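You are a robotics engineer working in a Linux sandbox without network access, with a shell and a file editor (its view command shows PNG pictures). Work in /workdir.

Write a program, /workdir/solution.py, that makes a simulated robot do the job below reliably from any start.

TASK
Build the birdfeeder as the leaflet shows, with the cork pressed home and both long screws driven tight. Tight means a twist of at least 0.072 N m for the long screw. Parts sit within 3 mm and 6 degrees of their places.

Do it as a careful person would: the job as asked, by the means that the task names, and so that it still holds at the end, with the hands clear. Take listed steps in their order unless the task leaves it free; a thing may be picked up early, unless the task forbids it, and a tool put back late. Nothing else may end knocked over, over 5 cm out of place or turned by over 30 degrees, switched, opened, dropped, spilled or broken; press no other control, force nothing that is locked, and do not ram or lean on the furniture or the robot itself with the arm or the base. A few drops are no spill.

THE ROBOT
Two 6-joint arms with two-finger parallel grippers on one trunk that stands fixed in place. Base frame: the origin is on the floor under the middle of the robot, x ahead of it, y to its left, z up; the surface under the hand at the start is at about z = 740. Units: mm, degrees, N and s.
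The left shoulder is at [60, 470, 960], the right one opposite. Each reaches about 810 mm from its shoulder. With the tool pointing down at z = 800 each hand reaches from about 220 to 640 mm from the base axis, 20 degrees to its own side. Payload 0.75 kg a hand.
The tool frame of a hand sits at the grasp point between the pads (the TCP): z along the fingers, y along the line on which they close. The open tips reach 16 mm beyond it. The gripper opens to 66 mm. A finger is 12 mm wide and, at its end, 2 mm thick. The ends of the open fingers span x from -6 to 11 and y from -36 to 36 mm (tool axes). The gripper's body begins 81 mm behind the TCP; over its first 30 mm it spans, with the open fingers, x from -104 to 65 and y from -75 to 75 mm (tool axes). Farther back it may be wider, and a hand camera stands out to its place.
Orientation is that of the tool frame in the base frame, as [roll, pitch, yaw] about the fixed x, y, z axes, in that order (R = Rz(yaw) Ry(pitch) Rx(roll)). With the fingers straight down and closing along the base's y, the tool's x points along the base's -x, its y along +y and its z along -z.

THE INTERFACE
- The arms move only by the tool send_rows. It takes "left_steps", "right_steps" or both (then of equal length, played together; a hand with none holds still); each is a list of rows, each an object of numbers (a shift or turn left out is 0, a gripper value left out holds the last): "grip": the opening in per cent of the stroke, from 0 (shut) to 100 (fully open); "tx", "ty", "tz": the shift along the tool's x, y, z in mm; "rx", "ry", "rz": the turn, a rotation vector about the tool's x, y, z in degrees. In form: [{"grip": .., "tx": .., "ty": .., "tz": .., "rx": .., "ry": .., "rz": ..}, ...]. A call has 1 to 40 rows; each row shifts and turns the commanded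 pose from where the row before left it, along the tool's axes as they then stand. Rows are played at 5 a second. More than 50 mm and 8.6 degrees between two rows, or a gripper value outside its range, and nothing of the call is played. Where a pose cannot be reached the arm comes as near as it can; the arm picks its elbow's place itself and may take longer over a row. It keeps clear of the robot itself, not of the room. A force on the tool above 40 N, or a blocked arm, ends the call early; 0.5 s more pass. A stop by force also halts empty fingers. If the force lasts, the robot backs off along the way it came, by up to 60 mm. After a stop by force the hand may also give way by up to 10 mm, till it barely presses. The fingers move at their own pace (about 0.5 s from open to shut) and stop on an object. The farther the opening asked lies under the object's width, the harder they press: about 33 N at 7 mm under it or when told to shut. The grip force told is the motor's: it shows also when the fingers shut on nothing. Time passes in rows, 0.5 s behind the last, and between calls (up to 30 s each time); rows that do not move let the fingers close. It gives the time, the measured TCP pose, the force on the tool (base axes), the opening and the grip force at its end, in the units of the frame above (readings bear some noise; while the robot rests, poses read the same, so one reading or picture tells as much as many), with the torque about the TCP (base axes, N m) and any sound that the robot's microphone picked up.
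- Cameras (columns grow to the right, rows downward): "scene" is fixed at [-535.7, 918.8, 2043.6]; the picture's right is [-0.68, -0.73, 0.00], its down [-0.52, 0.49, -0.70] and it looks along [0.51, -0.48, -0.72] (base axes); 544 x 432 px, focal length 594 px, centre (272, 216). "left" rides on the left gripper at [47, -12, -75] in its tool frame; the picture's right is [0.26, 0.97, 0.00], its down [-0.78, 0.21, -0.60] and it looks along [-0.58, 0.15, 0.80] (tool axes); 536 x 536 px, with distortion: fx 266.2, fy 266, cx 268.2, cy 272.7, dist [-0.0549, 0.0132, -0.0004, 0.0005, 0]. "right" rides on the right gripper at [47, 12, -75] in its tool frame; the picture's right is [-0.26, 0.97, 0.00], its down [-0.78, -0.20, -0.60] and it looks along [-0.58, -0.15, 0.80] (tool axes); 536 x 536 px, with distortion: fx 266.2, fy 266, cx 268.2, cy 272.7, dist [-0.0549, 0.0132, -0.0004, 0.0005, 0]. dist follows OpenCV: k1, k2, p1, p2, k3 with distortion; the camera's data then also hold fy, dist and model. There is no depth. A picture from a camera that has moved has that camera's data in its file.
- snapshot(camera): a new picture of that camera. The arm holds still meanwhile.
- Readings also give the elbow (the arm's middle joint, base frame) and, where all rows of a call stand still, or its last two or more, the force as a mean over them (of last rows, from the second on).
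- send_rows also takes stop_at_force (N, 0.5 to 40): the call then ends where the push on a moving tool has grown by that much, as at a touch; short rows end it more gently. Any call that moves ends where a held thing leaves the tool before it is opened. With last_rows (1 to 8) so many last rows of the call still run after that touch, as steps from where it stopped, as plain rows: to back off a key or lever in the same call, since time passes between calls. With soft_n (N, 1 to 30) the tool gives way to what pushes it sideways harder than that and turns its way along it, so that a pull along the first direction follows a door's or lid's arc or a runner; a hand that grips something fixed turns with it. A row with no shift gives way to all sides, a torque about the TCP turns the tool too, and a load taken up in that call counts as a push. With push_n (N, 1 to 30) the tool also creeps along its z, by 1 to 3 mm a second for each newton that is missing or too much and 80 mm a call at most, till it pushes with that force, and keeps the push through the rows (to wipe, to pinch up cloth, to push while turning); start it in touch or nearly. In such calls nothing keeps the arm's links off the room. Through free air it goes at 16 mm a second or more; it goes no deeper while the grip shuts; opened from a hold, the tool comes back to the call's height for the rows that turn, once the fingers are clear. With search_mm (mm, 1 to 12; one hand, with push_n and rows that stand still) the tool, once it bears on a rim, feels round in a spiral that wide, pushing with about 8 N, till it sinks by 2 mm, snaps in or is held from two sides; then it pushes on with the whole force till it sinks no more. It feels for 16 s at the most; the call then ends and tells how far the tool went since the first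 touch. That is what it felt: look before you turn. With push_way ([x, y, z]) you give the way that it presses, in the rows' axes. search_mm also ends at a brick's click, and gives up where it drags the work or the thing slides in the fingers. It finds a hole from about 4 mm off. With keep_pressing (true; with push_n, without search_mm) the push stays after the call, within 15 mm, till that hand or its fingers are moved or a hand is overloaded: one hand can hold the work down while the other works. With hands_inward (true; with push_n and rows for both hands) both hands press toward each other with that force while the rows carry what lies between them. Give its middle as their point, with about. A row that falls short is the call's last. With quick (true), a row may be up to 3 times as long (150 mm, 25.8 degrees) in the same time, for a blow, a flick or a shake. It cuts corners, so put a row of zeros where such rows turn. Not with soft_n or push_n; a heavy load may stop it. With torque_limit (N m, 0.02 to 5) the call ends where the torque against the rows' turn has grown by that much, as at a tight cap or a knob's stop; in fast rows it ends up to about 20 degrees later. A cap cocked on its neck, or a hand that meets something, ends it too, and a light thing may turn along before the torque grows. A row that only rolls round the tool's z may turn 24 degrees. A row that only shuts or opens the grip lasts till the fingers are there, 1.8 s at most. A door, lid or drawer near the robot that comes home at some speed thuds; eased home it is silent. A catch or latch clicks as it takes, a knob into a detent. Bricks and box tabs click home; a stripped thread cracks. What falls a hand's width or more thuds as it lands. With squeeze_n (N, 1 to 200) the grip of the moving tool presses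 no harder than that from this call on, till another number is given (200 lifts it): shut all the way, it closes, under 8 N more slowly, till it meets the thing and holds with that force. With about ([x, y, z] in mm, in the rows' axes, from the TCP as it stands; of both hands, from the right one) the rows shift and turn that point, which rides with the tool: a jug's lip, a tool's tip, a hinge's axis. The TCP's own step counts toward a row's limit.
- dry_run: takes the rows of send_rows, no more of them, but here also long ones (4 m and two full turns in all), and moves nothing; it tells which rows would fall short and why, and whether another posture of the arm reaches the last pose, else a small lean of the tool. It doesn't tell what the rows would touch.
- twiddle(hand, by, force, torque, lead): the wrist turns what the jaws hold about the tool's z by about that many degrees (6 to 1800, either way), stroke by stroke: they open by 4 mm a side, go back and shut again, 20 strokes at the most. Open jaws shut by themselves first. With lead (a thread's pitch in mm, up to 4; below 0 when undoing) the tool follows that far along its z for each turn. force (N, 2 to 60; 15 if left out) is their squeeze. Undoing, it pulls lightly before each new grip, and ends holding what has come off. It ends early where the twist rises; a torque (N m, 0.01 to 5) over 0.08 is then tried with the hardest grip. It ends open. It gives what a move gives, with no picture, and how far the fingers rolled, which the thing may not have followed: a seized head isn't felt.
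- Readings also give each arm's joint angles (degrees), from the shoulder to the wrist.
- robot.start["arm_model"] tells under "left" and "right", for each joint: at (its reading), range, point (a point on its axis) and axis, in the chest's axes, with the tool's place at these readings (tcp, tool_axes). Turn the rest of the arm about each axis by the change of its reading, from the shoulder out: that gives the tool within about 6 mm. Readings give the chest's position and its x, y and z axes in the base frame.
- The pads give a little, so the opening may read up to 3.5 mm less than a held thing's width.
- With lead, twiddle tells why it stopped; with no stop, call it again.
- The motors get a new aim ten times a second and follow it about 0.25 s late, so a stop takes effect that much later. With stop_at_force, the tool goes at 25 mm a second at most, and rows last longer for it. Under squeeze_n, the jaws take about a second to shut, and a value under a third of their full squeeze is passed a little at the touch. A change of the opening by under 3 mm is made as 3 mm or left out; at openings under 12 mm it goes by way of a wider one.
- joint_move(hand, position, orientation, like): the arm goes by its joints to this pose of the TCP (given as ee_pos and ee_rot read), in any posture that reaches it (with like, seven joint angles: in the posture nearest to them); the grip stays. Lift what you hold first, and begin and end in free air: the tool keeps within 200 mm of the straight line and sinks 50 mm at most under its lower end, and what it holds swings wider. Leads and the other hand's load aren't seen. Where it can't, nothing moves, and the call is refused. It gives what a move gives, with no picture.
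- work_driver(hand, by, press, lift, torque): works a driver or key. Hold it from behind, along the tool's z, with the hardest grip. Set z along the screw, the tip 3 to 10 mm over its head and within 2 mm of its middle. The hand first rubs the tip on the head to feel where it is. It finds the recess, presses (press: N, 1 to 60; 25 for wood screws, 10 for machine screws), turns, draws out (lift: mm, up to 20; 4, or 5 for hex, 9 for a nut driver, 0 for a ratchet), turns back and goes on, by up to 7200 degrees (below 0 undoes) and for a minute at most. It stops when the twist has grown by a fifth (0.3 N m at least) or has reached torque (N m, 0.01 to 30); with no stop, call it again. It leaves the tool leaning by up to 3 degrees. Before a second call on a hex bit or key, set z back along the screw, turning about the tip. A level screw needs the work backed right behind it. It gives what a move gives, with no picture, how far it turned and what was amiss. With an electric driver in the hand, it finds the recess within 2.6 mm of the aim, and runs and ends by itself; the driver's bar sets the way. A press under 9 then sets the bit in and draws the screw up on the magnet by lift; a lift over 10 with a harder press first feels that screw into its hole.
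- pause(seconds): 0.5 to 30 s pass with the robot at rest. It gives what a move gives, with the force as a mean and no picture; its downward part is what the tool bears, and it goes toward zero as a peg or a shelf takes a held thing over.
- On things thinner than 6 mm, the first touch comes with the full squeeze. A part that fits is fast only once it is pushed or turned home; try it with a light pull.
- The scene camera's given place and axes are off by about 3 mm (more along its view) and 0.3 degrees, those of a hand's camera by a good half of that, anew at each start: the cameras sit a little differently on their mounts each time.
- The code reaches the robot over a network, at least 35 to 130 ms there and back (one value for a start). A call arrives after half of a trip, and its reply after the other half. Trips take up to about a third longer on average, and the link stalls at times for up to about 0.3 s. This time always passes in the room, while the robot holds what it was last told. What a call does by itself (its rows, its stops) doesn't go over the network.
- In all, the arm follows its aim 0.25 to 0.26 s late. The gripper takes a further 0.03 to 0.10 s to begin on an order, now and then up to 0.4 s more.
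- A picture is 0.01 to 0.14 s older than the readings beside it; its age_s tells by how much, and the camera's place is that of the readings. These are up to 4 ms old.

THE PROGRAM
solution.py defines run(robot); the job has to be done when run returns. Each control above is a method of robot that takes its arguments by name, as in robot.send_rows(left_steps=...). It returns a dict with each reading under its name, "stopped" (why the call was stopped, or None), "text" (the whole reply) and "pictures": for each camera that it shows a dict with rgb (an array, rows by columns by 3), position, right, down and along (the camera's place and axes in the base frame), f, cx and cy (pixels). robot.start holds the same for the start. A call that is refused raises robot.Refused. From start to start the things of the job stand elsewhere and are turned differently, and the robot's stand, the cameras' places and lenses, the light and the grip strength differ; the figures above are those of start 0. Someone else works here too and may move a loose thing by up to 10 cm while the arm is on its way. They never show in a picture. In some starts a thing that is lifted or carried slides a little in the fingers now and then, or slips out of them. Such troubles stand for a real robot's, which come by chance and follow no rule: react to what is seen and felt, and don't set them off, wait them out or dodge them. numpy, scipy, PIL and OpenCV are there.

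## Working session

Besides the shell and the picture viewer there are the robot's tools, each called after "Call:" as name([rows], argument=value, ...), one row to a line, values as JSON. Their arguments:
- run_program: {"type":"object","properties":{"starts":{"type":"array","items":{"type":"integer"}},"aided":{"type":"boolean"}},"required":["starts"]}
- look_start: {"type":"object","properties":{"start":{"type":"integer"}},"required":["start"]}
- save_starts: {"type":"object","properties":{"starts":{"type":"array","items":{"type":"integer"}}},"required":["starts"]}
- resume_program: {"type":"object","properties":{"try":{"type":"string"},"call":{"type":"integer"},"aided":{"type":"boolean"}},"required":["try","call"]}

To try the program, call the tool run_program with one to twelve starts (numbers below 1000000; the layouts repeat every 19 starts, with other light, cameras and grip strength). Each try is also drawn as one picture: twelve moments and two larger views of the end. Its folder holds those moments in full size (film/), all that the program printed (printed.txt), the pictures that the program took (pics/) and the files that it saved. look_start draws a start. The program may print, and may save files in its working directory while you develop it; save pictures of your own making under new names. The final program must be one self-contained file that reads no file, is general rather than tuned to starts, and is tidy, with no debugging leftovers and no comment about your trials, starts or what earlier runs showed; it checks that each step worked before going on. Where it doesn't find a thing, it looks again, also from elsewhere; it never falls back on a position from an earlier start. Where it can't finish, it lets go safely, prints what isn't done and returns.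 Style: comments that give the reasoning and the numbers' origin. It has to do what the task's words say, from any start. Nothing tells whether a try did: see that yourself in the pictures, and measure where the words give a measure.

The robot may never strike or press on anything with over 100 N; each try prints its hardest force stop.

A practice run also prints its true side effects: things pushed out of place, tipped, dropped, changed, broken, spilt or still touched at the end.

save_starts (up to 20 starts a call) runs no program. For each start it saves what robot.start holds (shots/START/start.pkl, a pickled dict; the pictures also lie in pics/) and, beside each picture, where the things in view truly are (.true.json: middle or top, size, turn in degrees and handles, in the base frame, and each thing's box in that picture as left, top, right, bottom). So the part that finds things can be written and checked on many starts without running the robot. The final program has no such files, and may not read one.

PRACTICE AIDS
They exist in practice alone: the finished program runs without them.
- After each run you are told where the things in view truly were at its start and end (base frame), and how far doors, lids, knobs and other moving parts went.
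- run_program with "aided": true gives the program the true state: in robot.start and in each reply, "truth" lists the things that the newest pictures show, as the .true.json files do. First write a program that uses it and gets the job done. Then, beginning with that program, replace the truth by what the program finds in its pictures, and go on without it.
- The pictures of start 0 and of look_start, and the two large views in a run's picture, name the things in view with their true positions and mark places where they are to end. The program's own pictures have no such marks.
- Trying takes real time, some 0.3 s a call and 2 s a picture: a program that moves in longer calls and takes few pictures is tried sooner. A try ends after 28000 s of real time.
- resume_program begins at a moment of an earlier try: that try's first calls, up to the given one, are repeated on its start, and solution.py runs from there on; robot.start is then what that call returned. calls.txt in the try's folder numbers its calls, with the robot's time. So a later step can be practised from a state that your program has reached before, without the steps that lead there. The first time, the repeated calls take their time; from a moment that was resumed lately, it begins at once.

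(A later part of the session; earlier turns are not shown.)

```bash
cd /workdir; cat src/a_geom.py src/c_parts.py src/d_arm.py
```

```text
import functools
import itertools
import math

import cv2
import numpy as np
from scipy.spatial import ConvexHull
from scipy.spatial.transform import Rotation

# ----------------------------------------------------------------------------
# Poses: 4 x 4 matrices in mm. A twist is (shift in mm, rotation vector in rad).
# ----------------------------------------------------------------------------
DEG = math.pi / 180
EX, EY, EZ = np.eye(3)


def turn(axis, degrees):
    return cv2.Rodrigues(np.asarray(axis, float) * degrees * DEG)[0]


def pose(at=(0, 0, 0), axes=None):
    result = np.eye(4)
    result[:3, 3] = at
    if axes is not None:
        result[:3, :3] = axes
    return result


def flat(x, y, z, yaw=0.0):
    """An upright pose."""
    return pose((x, y, z), turn(EZ, yaw))


def inv(T):
    return pose(-T[:3, :3].T @ T[:3, 3], T[:3, :3].T)


def apply(T, points):
    return np.asarray(points, float) @ T[:3, :3].T + T[:3, 3]


def shifted(T, by):
    return pose(T[:3, 3] + by, T[:3, :3])


def from_twist(twist):
    twist = np.asarray(twist, float)
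    return pose(twist[:3], cv2.Rodrigues(twist[3:].copy())[0])


def to_twist(T):
    R = T[:3, :3]
    axis = np.array([R[2, 1] - R[1, 2], R[0, 2] - R[2, 0], R[1, 0] - R[0, 1]]) / 2
    sin, cos = np.linalg.norm(axis), (np.trace(R) - 1) / 2
    if cos < -0.9:
        return np.r_[T[:3, 3], Rotation.from_matrix(R).as_rotvec()]
    return np.concatenate([T[:3, 3], axis * math.atan2(sin, cos) / max(sin, 1e-12)])


def skew(v):
    return np.array([[0, -v[2], v[1]], [v[2], 0, -v[0]], [-v[1], v[0], 0]])


def adjoint(T):
    """Carries a twist in T's own frame over to the frame that T is given in."""
    A = np.zeros((6, 6))
    A[:3, :3] = A[3:, 3:] = T[:3, :3]
    A[:3, 3:] = skew(T[:3, 3]) @ T[:3, :3]
    return A


def unit(v):
    v = np.asarray(v, float)
    return v / np.maximum(np.linalg.norm(v, axis=-1, keepdims=True), 1e-9)


def wrap(degrees, period=360.0):
    return (degrees + period / 2) % period - period / 2


def heading(v):
    return math.degrees(math.atan2(v[1], v[0]))


def yaw_of(T):
    return heading(T[:3, 0])


def angle_between(a, b):
    return math.degrees(math.acos(np.clip(unit(a) @ unit(b), -1, 1)))


def spread(mm, degrees):
    """Six standard deviations of a twist."""
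    return np.r_[np.broadcast_to(mm, 3), np.broadcast_to(degrees, 3) * DEG]




def scatter_about(frame, deviations):
    """The covariance of a twist that has these deviations at the frame's origin and along its axes."""
    A = adjoint(frame)
    return A @ np.diag(np.square(deviations)) @ A.T


# ----------------------------------------------------------------------------
# The kit. Sizes are in mm, measured in close pictures of the parts. A thing's frame lies in the
# middle of its underside as it stands, with x along the feeder's ridge (a perch's: on its axis).
# ----------------------------------------------------------------------------
TABLE = 740.0
SIGNS = (-1, 1)
FLOOR = 16.0                     # the tray's floor
GABLE_X = 75.0                   # gables and screws stand this far from the middle
RIDGE = FLOOR + 100 + 18.2       # floor, gable and ridge board
FOOT = 2.2                       # the hanger's foot
SCREW_LENGTH, SCREW_HEAD = 132.0, 4.0
THREAD = FLOOR + SCREW_LENGTH - SCREW_HEAD - RIDGE - FOOT   # a screw stands on the floor and is driven this far


def on_table(x, y, z):
    """Edges on the table are lost in their own shadow."""
    return z < 0.5


def base_shape():
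    prisms = [box(-110, 110, -75, 75, 0, FLOOR)]
    for s in SIGNS:
        prisms += [box(-110, 110, s * 67, s * 75, FLOOR, 28), box(s * 102, s * 110, -67, 67, FLOOR, 28),
                   box(s * 59.5, s * 65.5, -56.5, 56.5, FLOOR, 25), box(s * 84.5, s * 90.5, -56.5, 56.5, FLOOR, 25),
                   box(-59.5, 59.5, s * 20.8, s * 25.2, FLOOR, 21)]
        for t in SIGNS:
            prisms += [box(s * 65.5, s * 84.5, t * 50.5, t * 56.5, FLOOR, 25), box(s * 86, s * 110, t * 75, t * 107.3, 0, 10),
                       box(s * 86, s * 110, t * 80.7, t * 87.5, 10, 20), box(s * 86, s * 110, t * 100.5, t * 107.3, 10, 20),
                       box(s * 103, s * 110, t * 87.5, t * 100.5, 10, 20)]
    return Shape(prisms, [((s * GABLE_X, 0, FLOOR), EZ, 2.7, True) for s in SIGNS], skip=on_table)


def gable_shape():
    """The grooves, 4.4 wide and 6 deep, are in the +x face."""
    def outline(*ys):
        return [(ys[-1], 0), (ys[0], 0)] + [(y, min(100, 100 - 0.462 * (abs(y) - 22))) for y in ys]

    prisms = [Prism(outline(-50, -22, 22, 50), 0, -9, 3), Prism(outline(-34, -22, 22, 34), 0, 3, 9)]
    for s in SIGNS:
        prisms += [Prism(outline(s * 38.4, s * 50), 0, 3, 9), box(3, 9, s * 34, s * 38.4, 0, 22.5)]
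    return Shape(prisms, [((0, 0, 100), EZ, 3.35, True)], step=2.5)


def roof_shape():
    prisms = [box(-110, 110, -22, 22, 24.2, 42)]
    prisms += [Prism([(s * 22, 24.2), (s * 73.9, 0), (s * 74, 6.7), (s * 22, 31.1)], 0, -110, 110) for s in SIGNS]
    return Shape(prisms, [((x, 0, 42), EZ, r, True) for x, r in ((-GABLE_X, 3.7), (0, 13.5), (GABLE_X, 3.7))])


def hanger_shape():
    prisms, rings = [box(-60.4, 60.4, -11.9, 11.9, 35.6, 37.6), drum(12.5, 1, -2.4, 2.4, (49.7, 0))], []
    for s in SIGNS:
        prisms += [box(s * 60.4, s * 62.4, -11.9, 11.9, 0, 37.6), box(s * 62.4, s * 88, -11.9, 11.9, 0, FOOT)]
        rings += [((s * GABLE_X, 0, FOOT), EZ, 3.5, True), ((0, s * 2.4, 49.7), s * EY, 12.5, False),
                  ((0, s * 2.4, 49.7), s * EY, 7.9, True)]
    return Shape(prisms, rings, step=2)


def driver_shape():
    """From the bit's tip up: shaft, nose with the way bar, rounded body with a black pad on each x face."""
    c, r = 14.8, 6.2
    prisms = [Prism([(20.7, c), (c, 20.7), (-c, 20.7), (-20.7, c), (-20.7, -c), (-c, -20.7), (c, -20.7), (20.7, -c)],
                    2, 113, 219.5, False),
              drum(14, 2, 90, 113), drum(3, 2, 0, 90), box(-4.5, 4.5, -24, 24, 91, 102, False)]
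    rods, lines = [((0, 0, 96), (0, 0, 112), 14.1, 14.1), ((0, 0, 20), (0, 0, 84), 3.1, 3.1)], []
    for s, t in itertools.product(SIGNS, SIGNS):
        z = 166.2 + t * (53.8 - r)
        rods += [((s * c, t * c, 112.4 + r), (s * c, t * c, 220 - r), r, r, (s, t, 0)),
                 ((s * c, -c, z), (s * c, c, z), r, r, (s, 0, t)), ((-c, s * c, z), (c, s * c, z), r, r, (0, s, t))]
        lines += [((s * 21, t * 13.6, 126.2), (s * 21, t * 13.6, 190.5), s * EX, s * EX),
                  ((s * 21, -13.6, 158.3 + t * 32.2), (s * 21, 13.6, 158.3 + t * 32.2), s * EX, s * EX)]
    return Shape(prisms, (), rods, lines, step=2.5)


def pane_rack_shape():
    rails = [box(-84.8, 84.8, s * 30 + t * 2.4, s * 30 + t * 10, 7.6, 27.8) for s in SIGNS for t in SIGNS]
    return Shape([box(-84.8, 84.8, -49.7, 49.7, 0, 7.6)] + rails, skip=on_table)


def perch_rack_shape():
    prisms = [box(-62.3, 62.3, -5.8, 5.8, 0, 4.8)]
    for s in SIGNS:
        prisms += [box(s * 62.3, s * 78, -45, 45, 0, 9.7)]
        prisms += [box(s * 62.3, s * 78, c + t * 7.2, c + t * 11.6, 9.7, 15.7) for c in (-28.2, 28.2) for t in SIGNS]
    return Shape(prisms, skip=on_table)


class Kind:
    """colour: its class in View.colours. least: the support below which a fit is taken for chance, some 0.7
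    of what a right one has. mass: kg, from its volume. symmetry: the turn about z that leaves it the same.
    lift: how far it must rise to come clear of a rack. entry: how deep it goes into its seat.
    rests: the poses in which it is found on the table."""

    def __init__(self, name, shape, colour, least, mass=0.0, symmetry=180, lift=25, entry=0, rests=(np.eye(4),)):
        self.name, self.shape, self.colour, self.least, self.mass = name, shape, colour, least, mass
        self.symmetry, self.lift, self.entry, self.rests = symmetry, lift, entry, rests


BASE = Kind('base', base_shape(), 'wood', 0.45, 0.35)
WEDGE = Kind('wedge', Shape([Prism([(-20, 0), (20, 0), (20, 12.7), (0, 31.8), (-20, 12.7)], 0, -59, 59)], step=2),
             'wood', 0.2, 0.05, entry=9)
PERCH = Kind('perch', Shape([drum(6, 0, -102, 102)], [((s * 102, 0, 0), s * EX, 6, False) for s in SIGNS],
                            [((-102, 0, 0), (102, 0, 0), 6, 6)], step=2),
             'pale', 0.28, 0.015, entry=10, rests=(pose((0, 0, 6)), pose((0, 0, 15.7))))
GABLE = Kind('gable', gable_shape(), 'wood', 0.3, 0.09, symmetry=360, entry=9)
PANE = Kind('pane', Shape([box(-71.4, 71.4, -1.5, 1.5, 0, 68)], step=2.5,
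                          skip=lambda x, y, z: (np.abs(x) > 68) & (np.abs(z - 34) > 31)),
            'grey', 0.22, 0.035, lift=32, entry=72)
ROOF = Kind('roof', roof_shape(), 'green', 0.4, 0.2, entry=6)
CORK = Kind('cork', Shape([drum(17, 2, 12, 23.3), drum(11.3, 2, 0, 12)],
                          [((0, 0, 23.2), EZ, 16.9, False), ((0, 0, 12.3), -EZ, 16.9, False)],
                          [((0, 0, 13), (0, 0, 22), 17, 17)], step=1.5), 'pale', 0.28, 0.005, symmetry=15, entry=12)
HANGER = Kind('hanger', hanger_shape(), 'grey', 0.25, 0.1)
SCREW = Kind('screw', Shape([drum(2, 2, 0, 128), drum(4.5, 2, 128, 132)],
                            [((0, 0, 131.8), EZ, 4.4, False), ((0, 0, 128), -EZ, 4.4, False)],
                            [((0, 0, 2), (0, 0, 127), 2, 2), ((0, 0, 128), (0, 0, 132), 4.5, 4.5)], step=2),
             'grey', 0.18, 0.013, symmetry=15, lift=68, entry=RIDGE + FOOT - FLOOR)
DRIVER = Kind('driver', driver_shape(), 'red', 0.18, 0.3, lift=78, entry=64, rests=(pose((0, 0, 6)),))
PANE_RACK = Kind('pane rack', pane_rack_shape(), 'pale', 0.33)
PERCH_RACK = Kind('perch rack', perch_rack_shape(), 'pale', 0.3)
SCREW_BLOCK = Kind('screw block', Shape([box(-46, 46, -20.3, 20.3, 0, 62)], skip=on_table), 'pale', 0.3)
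DRIVER_BLOCK = Kind('driver block', Shape([box(-96, 96, -32, 32, 0, 70)],
                                          [((s * 41.5, 0, 70), EZ, 4, True) for s in SIGNS], skip=on_table), 'pale', 0.3)
HAND_DRIVER = Kind('hand driver', Shape([drum(18, 2, 90, 197), drum(3, 2, 70, 90)]), 'pale', 1.0)
LEAFLET = Kind('leaflet', Shape([Prism([(-96, 0), (96, 0), (57, 265)], 0, -210, 210, False)], step=6,
                                lines=[((s * 211, -93, 5), (s * 211, 55, 261), (0, -0.87, 0.5), s * EX) for s in SIGNS]
                                + [((-211, -93.5, 4.5), (211, -93.5, 4.5), (0, -0.87, 0.5), (0, -0.87, 0.5))]),
               'grey', 0.3, symmetry=360)

# Where the leaflet puts each part, in the base's frame.
SEATS = {
    WEDGE: [flat(0, 0, FLOOR)],
    PERCH: [flat(0, s * 94, 16) for s in SIGNS],
    GABLE: [flat(-GABLE_X, 0, FLOOR), flat(GABLE_X, 0, FLOOR, 180)],
    PANE: [flat(0, 36.2, FLOOR + 22.5), flat(0, -36.2, FLOOR + 22.5, 180)],
    ROOF: [flat(0, 0, RIDGE - 42)],
    CORK: [flat(0, 0, RIDGE - 12)],
    HANGER: [flat(0, 0, RIDGE)],
    SCREW: [flat(s * GABLE_X, 0, FLOOR) for s in SIGNS],
}


# ----------------------------------------------------------------------------
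# Belief: one Kalman filter over the arms' hidden errors and the poses of all things.
# ----------------------------------------------------------------------------
class Belief:
    """Each member owns a block of the state and has locate(): its pose in the room, and how a change
    of the state twists that pose (in the room's axes)."""
    SIZE = 204  # two arms of 30 numbers, and up to 24 things of 6

    def __init__(self):
        self.P = np.zeros((self.SIZE, self.SIZE))
        self.members, self.used = [], 0

    def enter(self, member, deviations):
        member.block = slice(self.used, self.used + len(deviations))
        self.used += len(deviations)
        self.members.append(member)
        self.reset(member.block, deviations)

    def reset(self, block, deviations):
        self.P[block, :] = self.P[:, block] = 0
        self.loosen(block, deviations)

    def loosen(self, block, deviations):
        self.P[block, block] += np.diag(np.square(deviations)) if np.ndim(deviations) == 1 else deviations

    def state(self):
        return self.P.copy(), [member.estimate() for member in self.members]

    def restore(self, state):
        self.P = state[0].copy()
        for member, estimate in zip(self.members, state[1]):
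            member.estimate(estimate)

    def relative(self, a, b):
        """b's pose in a's frame (the room's if a is None), and how the state twists it in b's own axes."""
        T, J = b.locate()
        Ta, Ja = a.locate() if a else (np.eye(4), 0)
        return inv(Ta) @ T, adjoint(inv(T)) @ (J - Ja)

    def doubt(self, a, b):
        G = self.relative(a, b)[1]
        return G @ self.P @ G.T

    def learn(self, a, b, T, weight, pull=0.0):
        """Takes in that b's pose in a's frame is T, twisted by what solves weight @ twist = pull."""
        total = np.zeros(self.SIZE)
        for _ in range(3):
            now, G = self.relative(a, b)
            PG = self.P @ G.T
            gain = PG @ np.linalg.inv(np.eye(6) + weight @ G @ PG)
            step = gain @ (pull + weight @ (to_twist(inv(now) @ T) + G @ total)) - total
            total += step
            for member in self.members:
                member.nudge(step[member.block])
            if np.abs((G @ step)[3:]).max() < 0.3 * DEG:
                break
        self.P -= gain @ weight @ PG.T
        self.P = (self.P + self.P.T) / 2


class Thing:
    """Its pose is kept in its parent's frame: the room (None), a hand, or the thing that it sits in."""

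    def __init__(self, belief, kind, T, deviations, parent=None):
        self.belief, self.kind, self.shape, self.T, self.parent = belief, kind, kind.shape, T, parent
        self.seat = None     # its place in the base's frame, once it sits there
        self.lost = False
        belief.enter(self, deviations)

    def nudge(self, step):
        if step.any():
            self.T = self.T @ from_twist(step)

    def estimate(self, T=None):
        self.T = self.T if T is None else T
        return self.T

    def carriers(self):
        """Itself, and all that it rests in."""
        return [self] + (self.parent.carriers() if isinstance(self.parent, Thing) else [self.parent])

    def missing(self):
        return any(isinstance(carrier, Thing) and carrier.lost for carrier in self.carriers())

    def pose(self):
        return self.parent.pose() @ self.T if self.parent else self.T

    def locate(self):
        T, J = self.parent.locate() if self.parent else (np.eye(4), np.zeros((6, Belief.SIZE)))
        T = T @ self.T
        J[:, self.block] += adjoint(T)
        return T, J

    def pass_to(self, parent, deviations):
        """Changes the parent and keeps the pose, which the change disturbs by about the deviations."""
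        self.T, G = self.belief.relative(parent, self)
        P = self.belief.P
        P[self.block, :] = G @ P
        P[:, self.block] = P @ G.T
        self.parent = parent
        self.belief.loosen(self.block, deviations)

    def put(self, parent, T, deviations):
        self.parent, self.T = parent, T
        self.belief.reset(self.block, deviations)


# ----------------------------------------------------------------------------
# The arms. Link lengths and joint ranges are those of robot.start["arm_model"].
# ----------------------------------------------------------------------------
UPPER_ARM, FOREARM, WRIST = np.array([60.0, 0, 300]), 300.0, 199.8
LOWEST, HIGHEST = np.array([-175, -104, 2, -175, 8, -175]), np.array([175, 70, 178, 175, 126, 175])
REACH = 594.0  # of 606: closer to the stretched arm the elbow swings far for every millimetre
TIP = np.array([3.5, 0, 16])  # the middle of the fingers' ends
OPENING = 66.0

# The gripper in the tool frame, from the task's figures and from its outline in the hand cameras.
# A finger's y counts outward from its pad.
FINGER = ([(x, y, 16) for x in (-1.2, 8.7) for y in (0, 1.5)] + [(-23, 5.5, -53), (-23, 27, -53), (20, 5, -37), (20, 22, -37)],
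          [(x, y, z) for x, z in ((19, -42), (26, -45), (28, -52), (20, -75), (-30, -75), (-30, -64), (-23, -53))
           for y in (6.5, 26.5)])
GRIPPER_BODY = [box(-38, 28, -76, 76, -108, -75, False), box(-40, 30, -25, 25, -170, -108, False),
                box(-120, -40, -26, 26, -146, -89, False)]

# The stand's table-like top as the robot keeps clear of it, and each arm's turret on it.
STAND = Shape([box(-100, 175, -700, 700, 770, 837, False)] + [drum(95, 2, 837, 1000, (60, s * 470)) for s in SIGNS])


def rotation_y(a):
    c, s = math.cos(a), math.sin(a)
    return np.array([[c, 0, s], [0, 1, 0], [-s, 0, c]])


def rotation_z(a):
    c, s = math.cos(a), math.sin(a)
    return np.array([[c, -s, 0], [s, c, 0], [0, 0, 1]])


class Arm:
    """q holds the six joint angles as they are read. The true arm differs by `error`: an offset and a
    scale error at each joint, a twist of the arm on its stand, one of the camera on the hand, and a
    small twist of the hand that changes with the posture and stands for everything else."""
    WANDER = spread(0.3, 0.04)
    DEVIATIONS = np.r_[0.7, 0.7, 0.7, 2.5, 2.5, 2.5, [0.12] * 6, spread(4, 0.2), spread(1.5, 0.2), WANDER]

    def __init__(self, belief, name, start):
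        self.belief, self.name, self.side = belief, name, 1 if name == 'left' else -1
        self.shoulder = np.array([60.0, 470.0 * self.side, 960.0])
        self.error = np.zeros(30)
        belief.enter(self, self.DEVIATIONS)
        self.held, self.shapes = None, {}
        self.q = self.solve(self.reading(start), strict=False)
        self.width = start[name + '_grip_width']
        self.mount = inv(self.reading(start)) @ given_pose(start['pictures'][name])
        self.lens = Lens(start['pictures'][name])

    def reading(self, reply):
        axes = Rotation.from_euler('xyz', reply[self.name + '_ee_rot'], degrees=True).as_matrix()
        return pose(reply[self.name + '_ee_pos'], axes)

    def links(self, q):
        """The ideal arm: its tool pose, and a point and the axis of each joint."""
        a = np.asarray(q) * DEG
        turret = rotation_z(-self.side * a[0])
        fore = turret @ rotation_y(a[1] + a[2])
        rolled = fore @ rotation_z(-self.side * a[3])
        hand = rolled @ rotation_y(a[4]) @ rotation_z(-self.side * a[5])
        elbow = self.shoulder + turret @ rotation_y(a[1]) @ UPPER_ARM
        wrist = elbow + FOREARM * fore[:, 2]
        points = np.array([self.shoulder, self.shoulder, elbow, wrist, wrist, wrist])
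        axes = np.array([-self.side * EZ, turret[:, 1], turret[:, 1], -self.side * fore[:, 2], rolled[:, 1],
                         -self.side * hand[:, 2]])
        return pose(wrist + WRIST * hand[:, 2], hand), points, axes

    def solve(self, T, strict=True):
        """The ideal arm's joint angles, elbow up; None where the wrist is out of reach."""
        x, y, z = T[:3, 3] - WRIST * T[:3, 2] - self.shoulder
        span, upper = math.sqrt(x * x + y * y + z * z), math.hypot(60, 300)
        if strict and not 120 < span < REACH:
            return None
        azimuth, slope = math.atan2(y, x), math.atan2(math.hypot(x, y), z)
        lower = slope - math.acos(min(1, (upper ** 2 + span ** 2 - FOREARM ** 2) / (2 * upper * span))) - math.atan2(60, 300)
        fore = slope + math.acos(min(1, (FOREARM ** 2 + span ** 2 - upper ** 2) / (2 * FOREARM * span)))
        R = (rotation_z(azimuth) @ rotation_y(fore)).T @ T[:3, :3]
        return np.array([-self.side * azimuth, lower, fore - lower, -self.side * math.atan2(R[1, 2], R[0, 2]),
                         math.acos(np.clip(R[2, 2], -1, 1)), -self.side * math.atan2(R[2, 1], -R[2, 0])]) / DEG

    def footing(self):
        return pose(self.shoulder) @ from_twist(self.error[12:18]) @ pose(-self.shoulder)

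    def bent(self, q):
        return q + self.error[:6] + self.error[6:12] * q / 100

    def pose(self, q=None):
        """Where the tool truly is."""
        return self.footing() @ self.links(self.bent(self.q if q is None else q))[0] @ from_twist(self.error[24:])

    def joints_for(self, T, margin=3.0):
        """The readings at which the tool truly is at T, or None."""
        q = self.solve(inv(self.footing()) @ T @ inv(from_twist(self.error[24:])))
        if q is None:
            return None
        q = (q - self.error[:6]) / (1 + self.error[6:12] / 100)
        return q if (q > LOWEST + margin).all() and (q < HIGHEST - margin).all() and abs(q[3]) < 120 else None

    def locate(self, q=None):
        q = self.q if q is None else q
        _, points, axes = self.links(self.bent(q))
        T, footing = self.pose(q), self.footing()
        joints = adjoint(footing) @ np.c_[np.cross(points, axes), axes].T * DEG
        J = np.zeros((6, Belief.SIZE))
        J[:, self.block] = np.c_[joints, joints * q / 100, adjoint(footing @ pose(self.shoulder)), np.zeros((6, 6)), adjoint(T)]
        return T, J

    def camera_on_hand(self):
        return self.mount @ from_twist(self.error[18:24])

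    def nudge(self, step):
        self.error += step

    def estimate(self, error=None):
        self.error = self.error if error is None else error.copy()
        return self.error.copy()

    def moved_to(self, q):
        """What was learnt of the posture's own error fades over some 40 degrees of joint travel."""
        keep = math.exp(-np.linalg.norm(q - self.q) / 40)
        block = slice(self.block.stop - 6, self.block.stop)
        self.error[24:] *= keep
        self.belief.P[block, :] *= keep
        self.belief.P[:, block] *= keep
        self.belief.loosen(block, self.WANDER * math.sqrt(1 - keep ** 2))
        self.q = q

    def fingers(self, width):
        return [np.array(points) * (1, s, 1) + (0, s * width / 2, 0) for s in SIGNS for points in FINGER]

    def gripper(self, width=None):
        width = int(round(self.width if width is None else width))
        if width not in self.shapes:
            camera = box(28, 65, -12 * self.side - 14, -12 * self.side + 14, -98, -67, False)
            self.shapes[width] = Shape([Hull(points) for points in self.fingers(width)] + GRIPPER_BODY + [camera])
        return self.shapes[width]

    def load(self):
        return [(self.held.shape, self.held.T)] if self.held else []

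    def bones(self, q):
        """Points along the upper arm, forearm and wrist; the links are some 40 mm thick around them."""
        T, points, _ = self.links(self.bent(q))
        return np.vstack([np.linspace(points[1], points[2], 6)[2:], np.linspace(points[2], points[3], 11)[1:],
                          apply(T, (0, 0, -165))])
```

```bash
cd /workdir; cat src/f_hand.py src/h_bench.py src/k_plan.py
```

```text
# ----------------------------------------------------------------------------
# Driving an arm.
# ----------------------------------------------------------------------------
class Trouble(Exception):
    """A step did not work out; it may be tried again."""


DOWN = np.diag([-1.0, 1, -1])
FAST, STEADY, SLOW = 34.0, 12.0, 3.0  # mm a row


def facing(yaw, pitch=0.0, roll=0.0):
    """Tool axes: fingers down, camera looking along the yaw; the pitch swings the fingers that way."""
    return turn(EZ, yaw) @ turn(EY, -pitch) @ turn(EX, roll) @ DOWN


def size_of(step):
    """A step's length in mm, where the 8.6 degrees allowed to a row count as its 50 mm."""
    twist = to_twist(step)
    return max(np.linalg.norm(twist[:3]), np.linalg.norm(twist[3:]) / DEG * 50 / 8.6)


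class Hand(Arm):
    """Each joint is a spring with friction. It trails its aim by a sag, in proportion to gravity's
    torque, and by a band in the direction of travel. Both are added to the aims beforehand; the
    figures are from slow moves to and fro. A millimetre of scatter on each axis remains. A third of it
    belongs to the posture: that share of each free move's error goes into the trim."""
    SAG = np.array([0, 0.16, 0.17, 0.8, 0.31, 0])           # degrees per N m
    BAND = np.array([0.28, 0.12, 0.43, 0.12, 0.11, 0.32])   # degrees; the shoulder's grows with its load

    def __init__(self, bench, name):
        super().__init__(bench.belief, name, bench.robot.start)
        self.bench, self.grasp = bench, None
        self.aim, self.trim = None, np.zeros(3)              # the commanded pose, while it is known

    def lag(self, q, way):
        T, points, axes = self.links(q)
        weights = [((points[1] + points[2]) / 2, 0.8, 2), ((points[2] + points[3]) / 2, 0.6, 3), (apply(T, (0, 0, -120)), 0.9, 6)]
        if self.held:
            weights.append((apply(T @ self.held.T, self.held.shape.middle), self.held.kind.mass, 6))
        torque = np.zeros(6)
        for at, mass, joints in weights:
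            arm = at - points[:joints]
            torque[:joints] += 9.81e-3 * mass * (axes[:joints, 1] * arm[:, 0] - axes[:joints, 0] * arm[:, 1])
        return (self.BAND + np.r_[0, 0.09 * abs(torque[1]), np.zeros(4)]) * way - self.SAG * torque

    def aim_for(self, q, way=0):
        return shifted(self.links(q + self.lag(q, way))[0], self.trim)

    def grip_of(self, width):
        return float(np.clip(width / OPENING * 100, 0, 100))

    def send(self, rows, **options):
        return self.bench.call('send_rows', **{self.name + '_steps': rows}, **options)

    def resume(self):
        """Makes the commanded pose known: rows only tell changes, a joint move tells the pose itself."""
        aim = self.aim_for(self.q)
        self.bench.call('joint_move', hand=self.name, position=aim[:3, 3].tolist(), like=np.insert(self.q, 2, 0).tolist(),
                        orientation=Rotation.from_matrix(aim[:3, :3]).as_euler('xyz', degrees=True).tolist())
        self.aim = aim

    def play(self, aims, width=None, **options):
        """Sends the commanded poses as rows. A stop, by force or because a held thing is lost, is trouble."""
        rows = []
        for aim in aims:
            for left in range(math.ceil(size_of(inv(self.aim) @ aim) / 48 + 1e-9), 0, -1):
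                twist = to_twist(inv(self.aim) @ aim) / left
                rows.append(dict(zip(('tx', 'ty', 'tz', 'rx', 'ry', 'rz'), np.r_[twist[:3], twist[3:] / DEG].tolist())))
                self.aim = self.aim @ from_twist(twist)
        if width is not None:
            rows[0]['grip'] = self.grip_of(width)
        for first in range(0, len(rows), 40):
            reply = self.send(rows[first:first + 40], **options)
            if reply['stopped']:
                self.aim = self.reading(reply)
                raise Trouble(f"the {self.name} arm was stopped: {reply['stopped']}")

    def run(self, rows, width=None, touch=False):
        """Plays joint angles, a row each. The last row takes the band away again, or the joints would creep on."""
        if self.aim is None:
            self.resume()
        self.trim = self.trim * math.exp(-np.linalg.norm(rows[-1] - self.q) / 30)
        way, aims = np.zeros(6), []
        for before, q in zip([self.q, *rows], rows):
            way = np.clip(way + (q - before) / 0.08, -1, 1)
            aims.append(self.aim_for(q, way))
        self.play(aims + [aims[-1]] * 2 + [self.aim_for(rows[-1])], width)
        if not touch:
            self.trim = self.trim + np.clip((self.links(rows[-1])[0] - self.links(self.q)[0])[:3, 3], -3, 3) / 3

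    def follow(self, path, speed, width=None, touch=False):
        """Runs along joint waypoints, easing in and out."""
        path = np.vstack([self.q, path])
        poses = [self.links(q)[0] for q in path]
        steps = [max(size_of(inv(a) @ b), 5 * np.abs(dq).max()) for a, b, dq in zip(poses, poses[1:], np.diff(path, axis=0))]
        length = np.r_[0, np.cumsum(steps)]
        t = np.linspace(0, 1, 3 + math.ceil(1.5 * length[-1] / speed))[1:]
        self.run(np.stack([np.interp(length[-1] * t * t * (3 - 2 * t), length, joint) for joint in path.T], 1), width, touch)

    def trace(self, poses):
        """Goes slowly from pose to pose, with a row's rest at each so that no corner is cut."""
        rows = [self.q]
        for start, goal in zip([self.pose(), *poses], poses):
            count = 2 if np.linalg.norm((goal - start)[:2, 3]) < 3 else 3
            twist = to_twist(inv(start) @ goal)
            rows += [self.joints_for(start @ from_twist(twist * min(k / count, 1)), 1.0) for k in range(1, count + 2)]
        if any(q is None for q in rows):
            raise Trouble(f'the {self.name} arm cannot reach')
        self.run(rows[1:], touch=True)

    def straight(self, start, goal, margin=1.0):
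        """Joint waypoints along a straight line of the true tool, or None."""
        twist = to_twist(inv(start) @ goal)
        count = 1 + int(size_of(from_twist(twist)) / 12)
        path = [self.joints_for(start @ from_twist(twist * (k + 1) / count), margin) for k in range(count)]
        return None if any(q is None for q in path) else path

    def standoff(self, T, by):
        """The pose drawn back along the fingers and, where that is out of reach, toward the camera's side."""
        poses = (T @ pose((aside, 0, -by)) for aside in (0, 10, 20, 40, 70) if aside < by)
        return next((back for back in poses if self.joints_for(back) is not None), None)

    def go(self, goal, speed=STEADY, width=None, touch=False):
        path = None if goal is None else self.straight(self.pose(), goal)
        if path is None:
            raise Trouble(f'the {self.name} arm cannot reach')
        self.follow(path, speed, width, touch)

    def firm_way(self, point=TIP):
        """The way to aim so that the springy joints press the point straight down; both in the tool's axes."""
        T, points, axes = self.links(self.q)
        moves = np.cross(axes, apply(T, point) - points)
        return T[:3, :3].T @ unit(-(self.SAG * moves[:, 2]) @ moves)

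    def withdraw(self, by):
        """A shift in the tool's axes, after a call that has moved the commanded pose by itself."""
        self.aim = None
        self.send([dict(zip(('tx', 'ty', 'tz'), (by / 3).tolist()))] * 3)

    def open_to(self, width):
        reply = self.send([{'grip': self.grip_of(width)}])
        return reply[self.name + '_grip_width']


# ----------------------------------------------------------------------------
# The bench: both hands and all things found so far.
# ----------------------------------------------------------------------------
# Till the table has been searched, everything up to the height of a standing driver counts as taken,
# and so does the far side, where the leaflet leans.
UNSEEN = [(Shape([box(150, 900, -700, 700, TABLE, TABLE + 230, False)], step=50), np.eye(4)),
          (Shape([box(650, 900, -700, 700, TABLE, TABLE + 270, False)], step=50), np.eye(4))]
FEWEST = 20.0   # pixels of edge; fewer tell nothing


class Bench:
    def __init__(self, robot):
        self.robot, self.belief, self.things, self.unseen = robot, Belief(), [], UNSEEN
        self.left, self.right = self.hands = Hand(self, 'left'), Hand(self, 'right')

    def call(self, control, **arguments):
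        try:
            reply = getattr(self.robot, control)(**arguments)
        except self.robot.Refused as refusal:
            raise Trouble(f'{control} was refused: {refusal}') from None
        if reply.get('heard'): note('heard', reply['heard'])  # DEV
        for hand in self.hands:
            if hand.name + '_ee_pos' in reply:
                hand.moved_to(hand.solve(hand.reading(reply), strict=False))
                hand.width = reply[hand.name + '_grip_width']
        return reply

    def other(self, hand):
        return self.right if hand is self.left else self.left

    def of(self, kind):
        return [thing for thing in self.things if thing.kind is kind]

    def solids(self, without=()):
        """The things that are in no hand, but for those named and what rests in them."""
        return self.unseen + [(thing.shape, thing.pose()) for thing in self.things
                              if not thing.missing() and not {*thing.carriers()} & {*without, *self.hands}]

    def space(self, hand, without=(), postures=None):
        """The other arm counts where it stands, unless other postures, or none, are given."""
        other = self.other(hand)
        return Space(hand, self.solids(without), other, [other.q] if postures is None else postures)

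    def make_way(self, hand, postures):
        """Parks the other arm if it is near any of the postures."""
        other = self.other(hand)
        space = Space(hand, [], other, [other.q], furniture=False)
        if any(space.room(q, OPENING, hand.load(), 30) < 30 for q in postures if q is not None):
            self.park(other)

    def travel(self, hand, goal, width=None):
        """Takes the hand to the joint angles; the other arm makes way if it has to."""
        if goal is None:
            raise Trouble(f'the {hand.name} arm cannot reach')
        widest = max(hand.width, width or 0)
        path = self.space(hand).route(hand.q, goal, widest, hand.load())
        if path is None and self.park(self.other(hand)):
            path = self.space(hand).route(hand.q, goal, widest, hand.load())
        if path is None:
            raise Trouble(f'no free way for the {hand.name} arm')
        hand.follow(path, FAST if hand.held is None else 0.75 * FAST, width)

    def visit(self, hand, postures):
        """Takes the empty hand to the first of the postures that has a free way; tells whether one had."""
        for q in postures:
            if q is hand.q:
                return True
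            path = self.space(hand).route(hand.q, q, OPENING, tries=10)
            if path is not None:
                hand.follow(path, FAST, OPENING)
                return True
        return False

    def park(self, hand):
        """Takes the hand to its own side, high up; tells whether it had to move."""
        goal = hand.joints_for(pose((290, 470 * hand.side, 1070), facing(0)))
        if np.abs(goal - hand.q).max() < 5:
            return False
        path = self.space(hand).route(hand.q, goal, hand.width, hand.load())
        if path is None:
            raise Trouble(f'no free way for the {hand.name} arm')
        hand.follow(path, FAST)
        return True

    def snap(self, hand):
        picture = self.call('snapshot', camera=hand.name)['pictures'][hand.name]
        hand.moved_to(hand.solve(given_pose(picture) @ inv(hand.mount), strict=False))
        return View(hand, picture, hand.q, hand.width)

    def add(self, kind, T, deviations, parent=None):
        self.things.append(Thing(self.belief, kind, T, deviations, parent))
        return self.things[-1]

    def screens(self, point, thing=None):
        """What may hide the thing from a viewpoint: the other things and the other gripper, in the camera's frame."""
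        other, back = self.other(point.arm), inv(point.pose())
        solids = [(t.shape, t.pose()) for t in self.things if t is not thing and not t.missing()] + [(other.gripper(), other.pose())]
        return [(shape, back @ T) for shape, T in solids]

    def match(self, view, thing, guess=None):
        """The thing's fit in the view; None if it does not show there. Low views show fewer of its edges
        than those from above, by which it was found."""
        expected, doubt = self.belief.relative(view, thing)[0], self.belief.doubt(view, thing)
        match = view.match(thing.shape, expected, doubt, self.screens(view, thing), guess, 8 if guess is None else 12)
        return match if match and match.support >= min(thing.kind.least, 0.32) and match.length >= FEWEST else None

    def absorb(self, views, thing, guess=None):
        """Learns from each view in turn; tells how many pixels of edge then fit in all."""
        matches = []
        for view in views:
            matches.append(self.match(view, thing, guess))
            if matches[-1]:
                self.belief.learn(view, thing, matches[-1].T, matches[-1].weight, matches[-1].pull)
        matches[:-1] = [match and self.match(view, thing) for view, match in zip(views, matches[:-1])]
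        return sum(match.length for match in matches if match)

    def measure(self, views, thing, upset=None):
        """Learns from the views; tells whether they show the thing. upset: the covariance of a disturbance
        that it may have had, which is believed only if it brings clearly more edges to fit."""
        before = self.belief.state()
        was = [self.belief.relative(view, thing)[0] for view in views]  # DEV
        length = self.absorb(views, thing)
        # The larger a thing, the more of its edges may fit somewhere by chance.
        chance = 2 * math.sqrt(thing.shape.half[:2].prod()) / 3
        needed = max(1.12 * length + 15 if thing.seat is None else 1.2 * length + 15 + chance, FEWEST + chance)
        best = self.belief.state()
        steady = length  # DEV
        for first in range(0 if upset is None else len(views)):
            self.belief.restore(before)
            self.belief.loosen(thing.block, upset)
            moved = self.absorb(views[first:] + views[:first], thing)
            if moved > needed:
                length, needed, best = moved, moved, self.belief.state()
        self.belief.restore(best)
        note('  see', ''.join(view.arm.name[0] for view in views), thing.kind.name, 'MOVED %d >' % steady if steady != length else '', int(length), tw(inv(was[0]) @ self.belief.relative(views[0], thing)[0]))  # DEV
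        for k, view in enumerate(views): record(len(views) - 1 - k, thing.kind.name, was[k], self.belief.relative(view, thing)[0])  # DEV
        return length > 0


# ----------------------------------------------------------------------------
# Plans: which hand takes a thing by which grasp, so that it can also put it in its place.
# ----------------------------------------------------------------------------
HOVER = 22.0   # mm over the entry at which a carried part is first measured
LOOK = 55.0    # mm farther back than just clear, from where a thing is first looked at


class Grasp:
    """T: the tool in the thing's frame; the fingers meet it at the point, `beyond` mm behind their ends.
    size: its width there. depth: how far the fingers must draw back to be clear of it. A flat thing
    that is taken askew is held by two edges only: that does for setting it aside, not for seating it."""

    def __init__(self, point, yaw, pitch, roll, size, opening, depth, cost=0.0, beyond=0.0, round_=False):
        self.contact = TIP - beyond * EZ
        self.T = pose(point, facing(yaw, pitch, roll)) @ pose(-self.contact)
        self.size, self.opening, self.depth = size, opening, depth / math.cos(pitch * DEG)
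        self.cost = cost + (pitch / 28) ** 2 + (roll / (16 if round_ else 6)) ** 2
        self.rough = abs(roll) > 6 and not round_

    def holds(self, width):
        """The opening reads up to 3.5 mm less than a held thing's width."""
        return max(self.size - (12 if self.rough else 4.5), 0.6) < width < self.size + 3


@functools.lru_cache(None)
def grasps(kind):
    """The fingers' ends are 10 mm wide, so a pitched hand is raised by 5 mm times the pitch's sine."""
    def both(*values):
        return sorted({s * value for value in values for s in SIGNS})

    def sin(degrees):
        return abs(math.sin(degrees * DEG))

    each, around = itertools.product, range(0, 360, 30)
    if kind is BASE:
        walls = [((x, s * 71), 0) for x in (-45, 0, 45) for s in SIGNS] + [((s * 106, y), 90) for y in (-30, 30) for s in SIGNS]
        return [Grasp((*at, 18.5 + 5 * sin(pitch)), yaw + flip, pitch, 0, 8, 22, 18)
                for (at, yaw), flip, pitch in each(walls, (0, 180), both(0, 15, 30))]
    if kind is WEDGE:
        return [Grasp((0, 0, max(7.3, 1.5 + 27.5 * sin(roll)) + 5 * sin(pitch)), yaw, pitch, roll, 40, 52, 34)
                for yaw, pitch, roll in each((0, 180), both(0, 10, 20, 30, 40), both(0, 4, 8, 18, 26, 32))]
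    if kind is PERCH:
        # The lower finger must stay off the table, which leaves less of it beyond the perch's axis.
        return [Grasp((0, 0, 0), yaw, pitch, roll, 12, opening, 18, round_=True,
                      beyond=min(3.5, 5.3 - (opening / 2 + 1.5) * sin(roll) - 5 * sin(pitch)))
                for yaw, pitch, roll in each((0, 180), both(0, 12, 24), both(0, 8, 16, 24)) for opening in [24 - abs(roll) / 4]]
    if kind is GABLE:
        return [Grasp((0, 0, 76), yaw, pitch, roll, 18, 36, 33)
                for yaw, pitch, roll in each((90, 270), both(0, 10, 20, 30), both(0, 5))]
    if kind is PANE:
        return [Grasp((0, 0, 50), yaw, pitch, 0, 3, 20, 27) for yaw, pitch in each((0, 180), both(0, 15, 30))]
    if kind is ROOF:
        return [Grasp((0, 0, 32 + 5 * sin(pitch)), yaw, pitch, roll, 44, 58, 19)
                for yaw, pitch, roll in each((0, 180), both(0, 12, 24, 34), both(0, 4))]
    if kind is CORK:
        return [Grasp((0, 0, 13.5 + 5 * sin(pitch)), yaw, pitch, 0, 34, 50, 19)
                for yaw, pitch in each(around, both(0, 12, 24, 36))]
    if kind is HANGER:
        # By the ring's faces; or by its rim, which lets the hand lean across the hanger.
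        return ([Grasp((0, 0, 39.5 + 5 * sin(pitch)), yaw, pitch, 0, 4.8, 22, 31)
                 for yaw, pitch in each((0, 180), both(0, 12, 24, 36, 45))]
                + [Grasp((0, 0, 49.7), yaw, pitch, 0, 25, 40, 28, cost=3, beyond=7)
                   for yaw, pitch in each((90, 270), both(12, 24, 36, 45))])
    if kind is SCREW:
        # From the side, under the head, so that the pads hold the shaft itself.
        return [Grasp((0, 0, 108), yaw, pitch, 0, 4, 24, 22, cost=-2, beyond=7) for yaw, pitch in each(around, both(40, 55))]
    # The driver, from behind and by its pads.
    return [Grasp((0, 0, 138), 90 * s, 0, 0, 42, 64, 90) for s in SIGNS]


def likenesses(kind):
    """The turns of a thing that make no difference to it."""
    if kind is PERCH:
        return [pose(axes=turn(EZ, yaw) @ turn(EX, roll)) for yaw in (0, 180) for roll in range(-32, 33, 8)]
    return [flat(0, 0, 0, yaw) for yaw in range(0, 360, max(kind.symmetry, 30))]


class Goal:
    """Where a thing is let go: `short` mm over the pose T, after it has come down by `entry`.
    seat: that place in the base's frame, if it is one of the feeder's. kept: a tool is not let go there."""

    def __init__(self, T, entry, seat=None, likeness=np.eye(4), short=0.0, cost=0.0, kept=False):
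        self.T, self.entry, self.seat, self.likeness, self.short = T, entry, seat, likeness, short
        self.cost, self.kept = cost, kept


def strain(hand, T):
    """A cost for a stretched arm, which sags, and for a wrist near straight or far rolled, which swings."""
    span = np.linalg.norm(T[:3, 3] - WRIST * T[:3, 2] - hand.shoulder)
    q = hand.joints_for(T) if span < REACH + 15 else None
    if q is None:
        return math.inf
    return (max(span - 550, 0) / 30) ** 2 + (max(30 - q[4], 0) / 12) ** 2 + (max(abs(q[3]) - 60, 0) / 30) ** 2


class Planner:
    """For one hand, in the room as it is; the other arm will make way."""

    def __init__(self, bench, hand, thing):
        self.hand, self.thing, self.memory = hand, thing, {}
        self.before, self.after = bench.space(hand, postures=[]), bench.space(hand, [thing], postures=[])

    def crowding(self, space, legs):
        """legs: (tool pose or None, opening, load)."""
        cost = 0.0
        for T, width, load in legs:
            q = None if T is None else self.hand.joints_for(T)
            cost += math.inf if q is None else space.crowding(q, width, load)
            if cost == math.inf:
                break
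        return cost

    def taking(self, grasp):
        if grasp not in self.memory:
            hand, T = self.hand, self.thing.pose() @ grasp.T
            self.memory[grasp] = self.crowding(self.before, (
                (T, grasp.opening, ()), (hand.standoff(T, grasp.depth), grasp.opening, ()),
                (hand.standoff(T, grasp.depth + LOOK), OPENING, ())))
            self.memory[grasp] += self.crowding(self.after, [(shifted(T, self.thing.kind.lift * EZ), grasp.size, ())])
        return self.memory[grasp]

    def placing(self, grasp, held, goal):
        T = shifted(goal.T @ held, goal.short * EZ)
        key = (np.rint(T[:3] * (20, 20, 20, 1)) + 0.0).tobytes()
        if key not in self.memory:
            opening, load = min(grasp.opening, grasp.size + 10), [(self.thing.shape, inv(held))]
            legs = [(T, opening, ()), (shifted(goal.T @ held, (goal.entry + HOVER) * EZ), grasp.size, load)]
            if not goal.kept:
                legs.append((self.hand.standoff(T, grasp.depth + 10), opening, ()))
            self.memory[key] = self.crowding(self.after, legs)
        return self.memory[key]


def plan(bench, thing, goals, limit=40.0):
    """The hand, grasp and goal of least cost, or None. A thing that is held already keeps its grasp."""
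    options, holder = [], thing.parent if thing.parent in bench.hands else None
    for hand in [holder] if holder else bench.hands:
        planner = Planner(bench, hand, thing)
        for grasp in [hand.grasp] if holder else grasps(thing.kind):
            held = inv(thing.T) if holder else grasp.T
            cost = 0 if holder else grasp.cost + strain(hand, thing.pose() @ grasp.T)
            for goal in goals if cost < limit else ():
                if goal.seat is None or not grasp.rough:
                    hover = shifted(goal.T @ held, (goal.entry + HOVER) * EZ)
                    swing = angle_between(hover[:3, 0], (thing.pose() @ held)[:3, 0]) / 400
                    options.append((cost + goal.cost + strain(hand, hover) + swing, planner, grasp, held, goal))
    best = None
    for cost, planner, grasp, held, goal in sorted(options, key=lambda option: option[0]):
        if cost >= limit:
            break
        cost += 0 if holder else planner.taking(grasp)
        if cost < limit:
            cost += planner.placing(grasp, held, goal)
        if cost < limit:
            best, limit = (planner.hand, grasp, goal), cost
    if best: note('plan', thing.kind.name, best[0].name, 'cost', float(limit), 'grasp', tw(inv(DOWN_T) @ best[1].T)[3:], 'goal', best[2].T[:3, 3], yaw_of(best[2].T), best[2].short)  # DEV
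    return best


def watch_points(bench, watcher, thing, T, anchor, postures=None):
    """(The doubt in mm that it leaves, joint angles), best first, for each place from which a hand's camera
    shows a thing at the pose T against the anchor that it goes into. If the other hand holds the thing,
    that one will take up the postures, and its own picture counts too."""
    hand = bench.other(watcher)
    space = bench.space(watcher, postures=postures)
    tool = T @ inv(thing.T) if postures else hand.pose()
    others = [(t.shape, t.pose()) for t in bench.things
              if t is not thing and t is not anchor and np.linalg.norm((t.pose() - T)[:2, 3]) < 280]
    subjects = [(thing.shape, T), (anchor.shape, anchor.pose())]
    # What counts is the end that goes in. But of a screw in its hole only the head shows, at a known height.
    sunk = thing.kind is SCREW and not postures
    corners = apply(T, thing.shape.corners)
    heights = corners[:, 2] * (-1 if sunk else 1)
    foot = corners[heights < heights.min() + 7]
    moves = np.vstack([np.c_[np.eye(3), -skew(point)] * [[1], [1], [0.5]] for point in foot]) / math.sqrt(len(foot))

    def information(point, gripper):
        back, doubt = inv(point.pose()), 0
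        for (shape, at), other in zip(subjects, subjects[::-1]):
            rows = point.visible(shape, back @ at, [(s, back @ To) for s, To in others + gripper + [other]], stride=3)
            weight = np.diag((spread((5, 5, 0.1), 0.01) if sunk and shape is thing.shape else spread(5, 5)) ** -2.0)
            if len(rows) > 3:
                edges = Edges(point.lens, rows, back @ at, 3 * shape.step)
                # Some 0.4 of the edges in sight are found, and too few make no match.
                weight = weight + edges.J.T @ (edges.weights(0.4)[:, None] * edges.J) * (4 * 0.4 * edges.share.sum() > FEWEST)
            doubt = doubt + adjoint(at) @ np.linalg.inv(weight) @ adjoint(at).T
        return np.linalg.inv(doubt)

    own = information(Viewpoint(hand, postures[0], hand.width), []) if postures else 0
    point, camera = Viewpoint(watcher, watcher.q, OPENING), watcher.camera_on_hand()
    # The picture is freest some 12 degrees above its middle.
    sight = camera[:3, :3] @ (0, -math.sin(12 * DEG), math.cos(12 * DEG))
    candidates = [watcher.q] + [
        watcher.joints_for(pose(foot.mean(0) + 10 * EZ, facing(yaw, pitch)) @ pose(-distance * sight - camera[:3, 3]), margin=8)
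        for yaw, pitch, distance in itertools.product(range(0, 360, 30), (15, 33, 50), (145, 175) if sunk else (180, 250, 320))]
    rated = []
    for point.q in candidates:
        if point.q is not None and point.q[4] > 15 and space.room(point.q, OPENING, enough=30) >= (30 if postures else BERTH):
            doubt = moves @ np.linalg.inv(own + information(point, [(hand.gripper(), tool)])) @ moves.T
            effort = 1 + np.abs(point.q - watcher.q).max() / 1000 + 0.15 * (point.q is not watcher.q)
            rated.append(((math.sqrt(np.trace(doubt)) + 0.15) * effort, point.q))
    note('watch', watcher.name, len(rated), np.sort([r[0] for r in rated])[:3])  # DEV
    return sorted(rated, key=lambda rating: rating[0])
```

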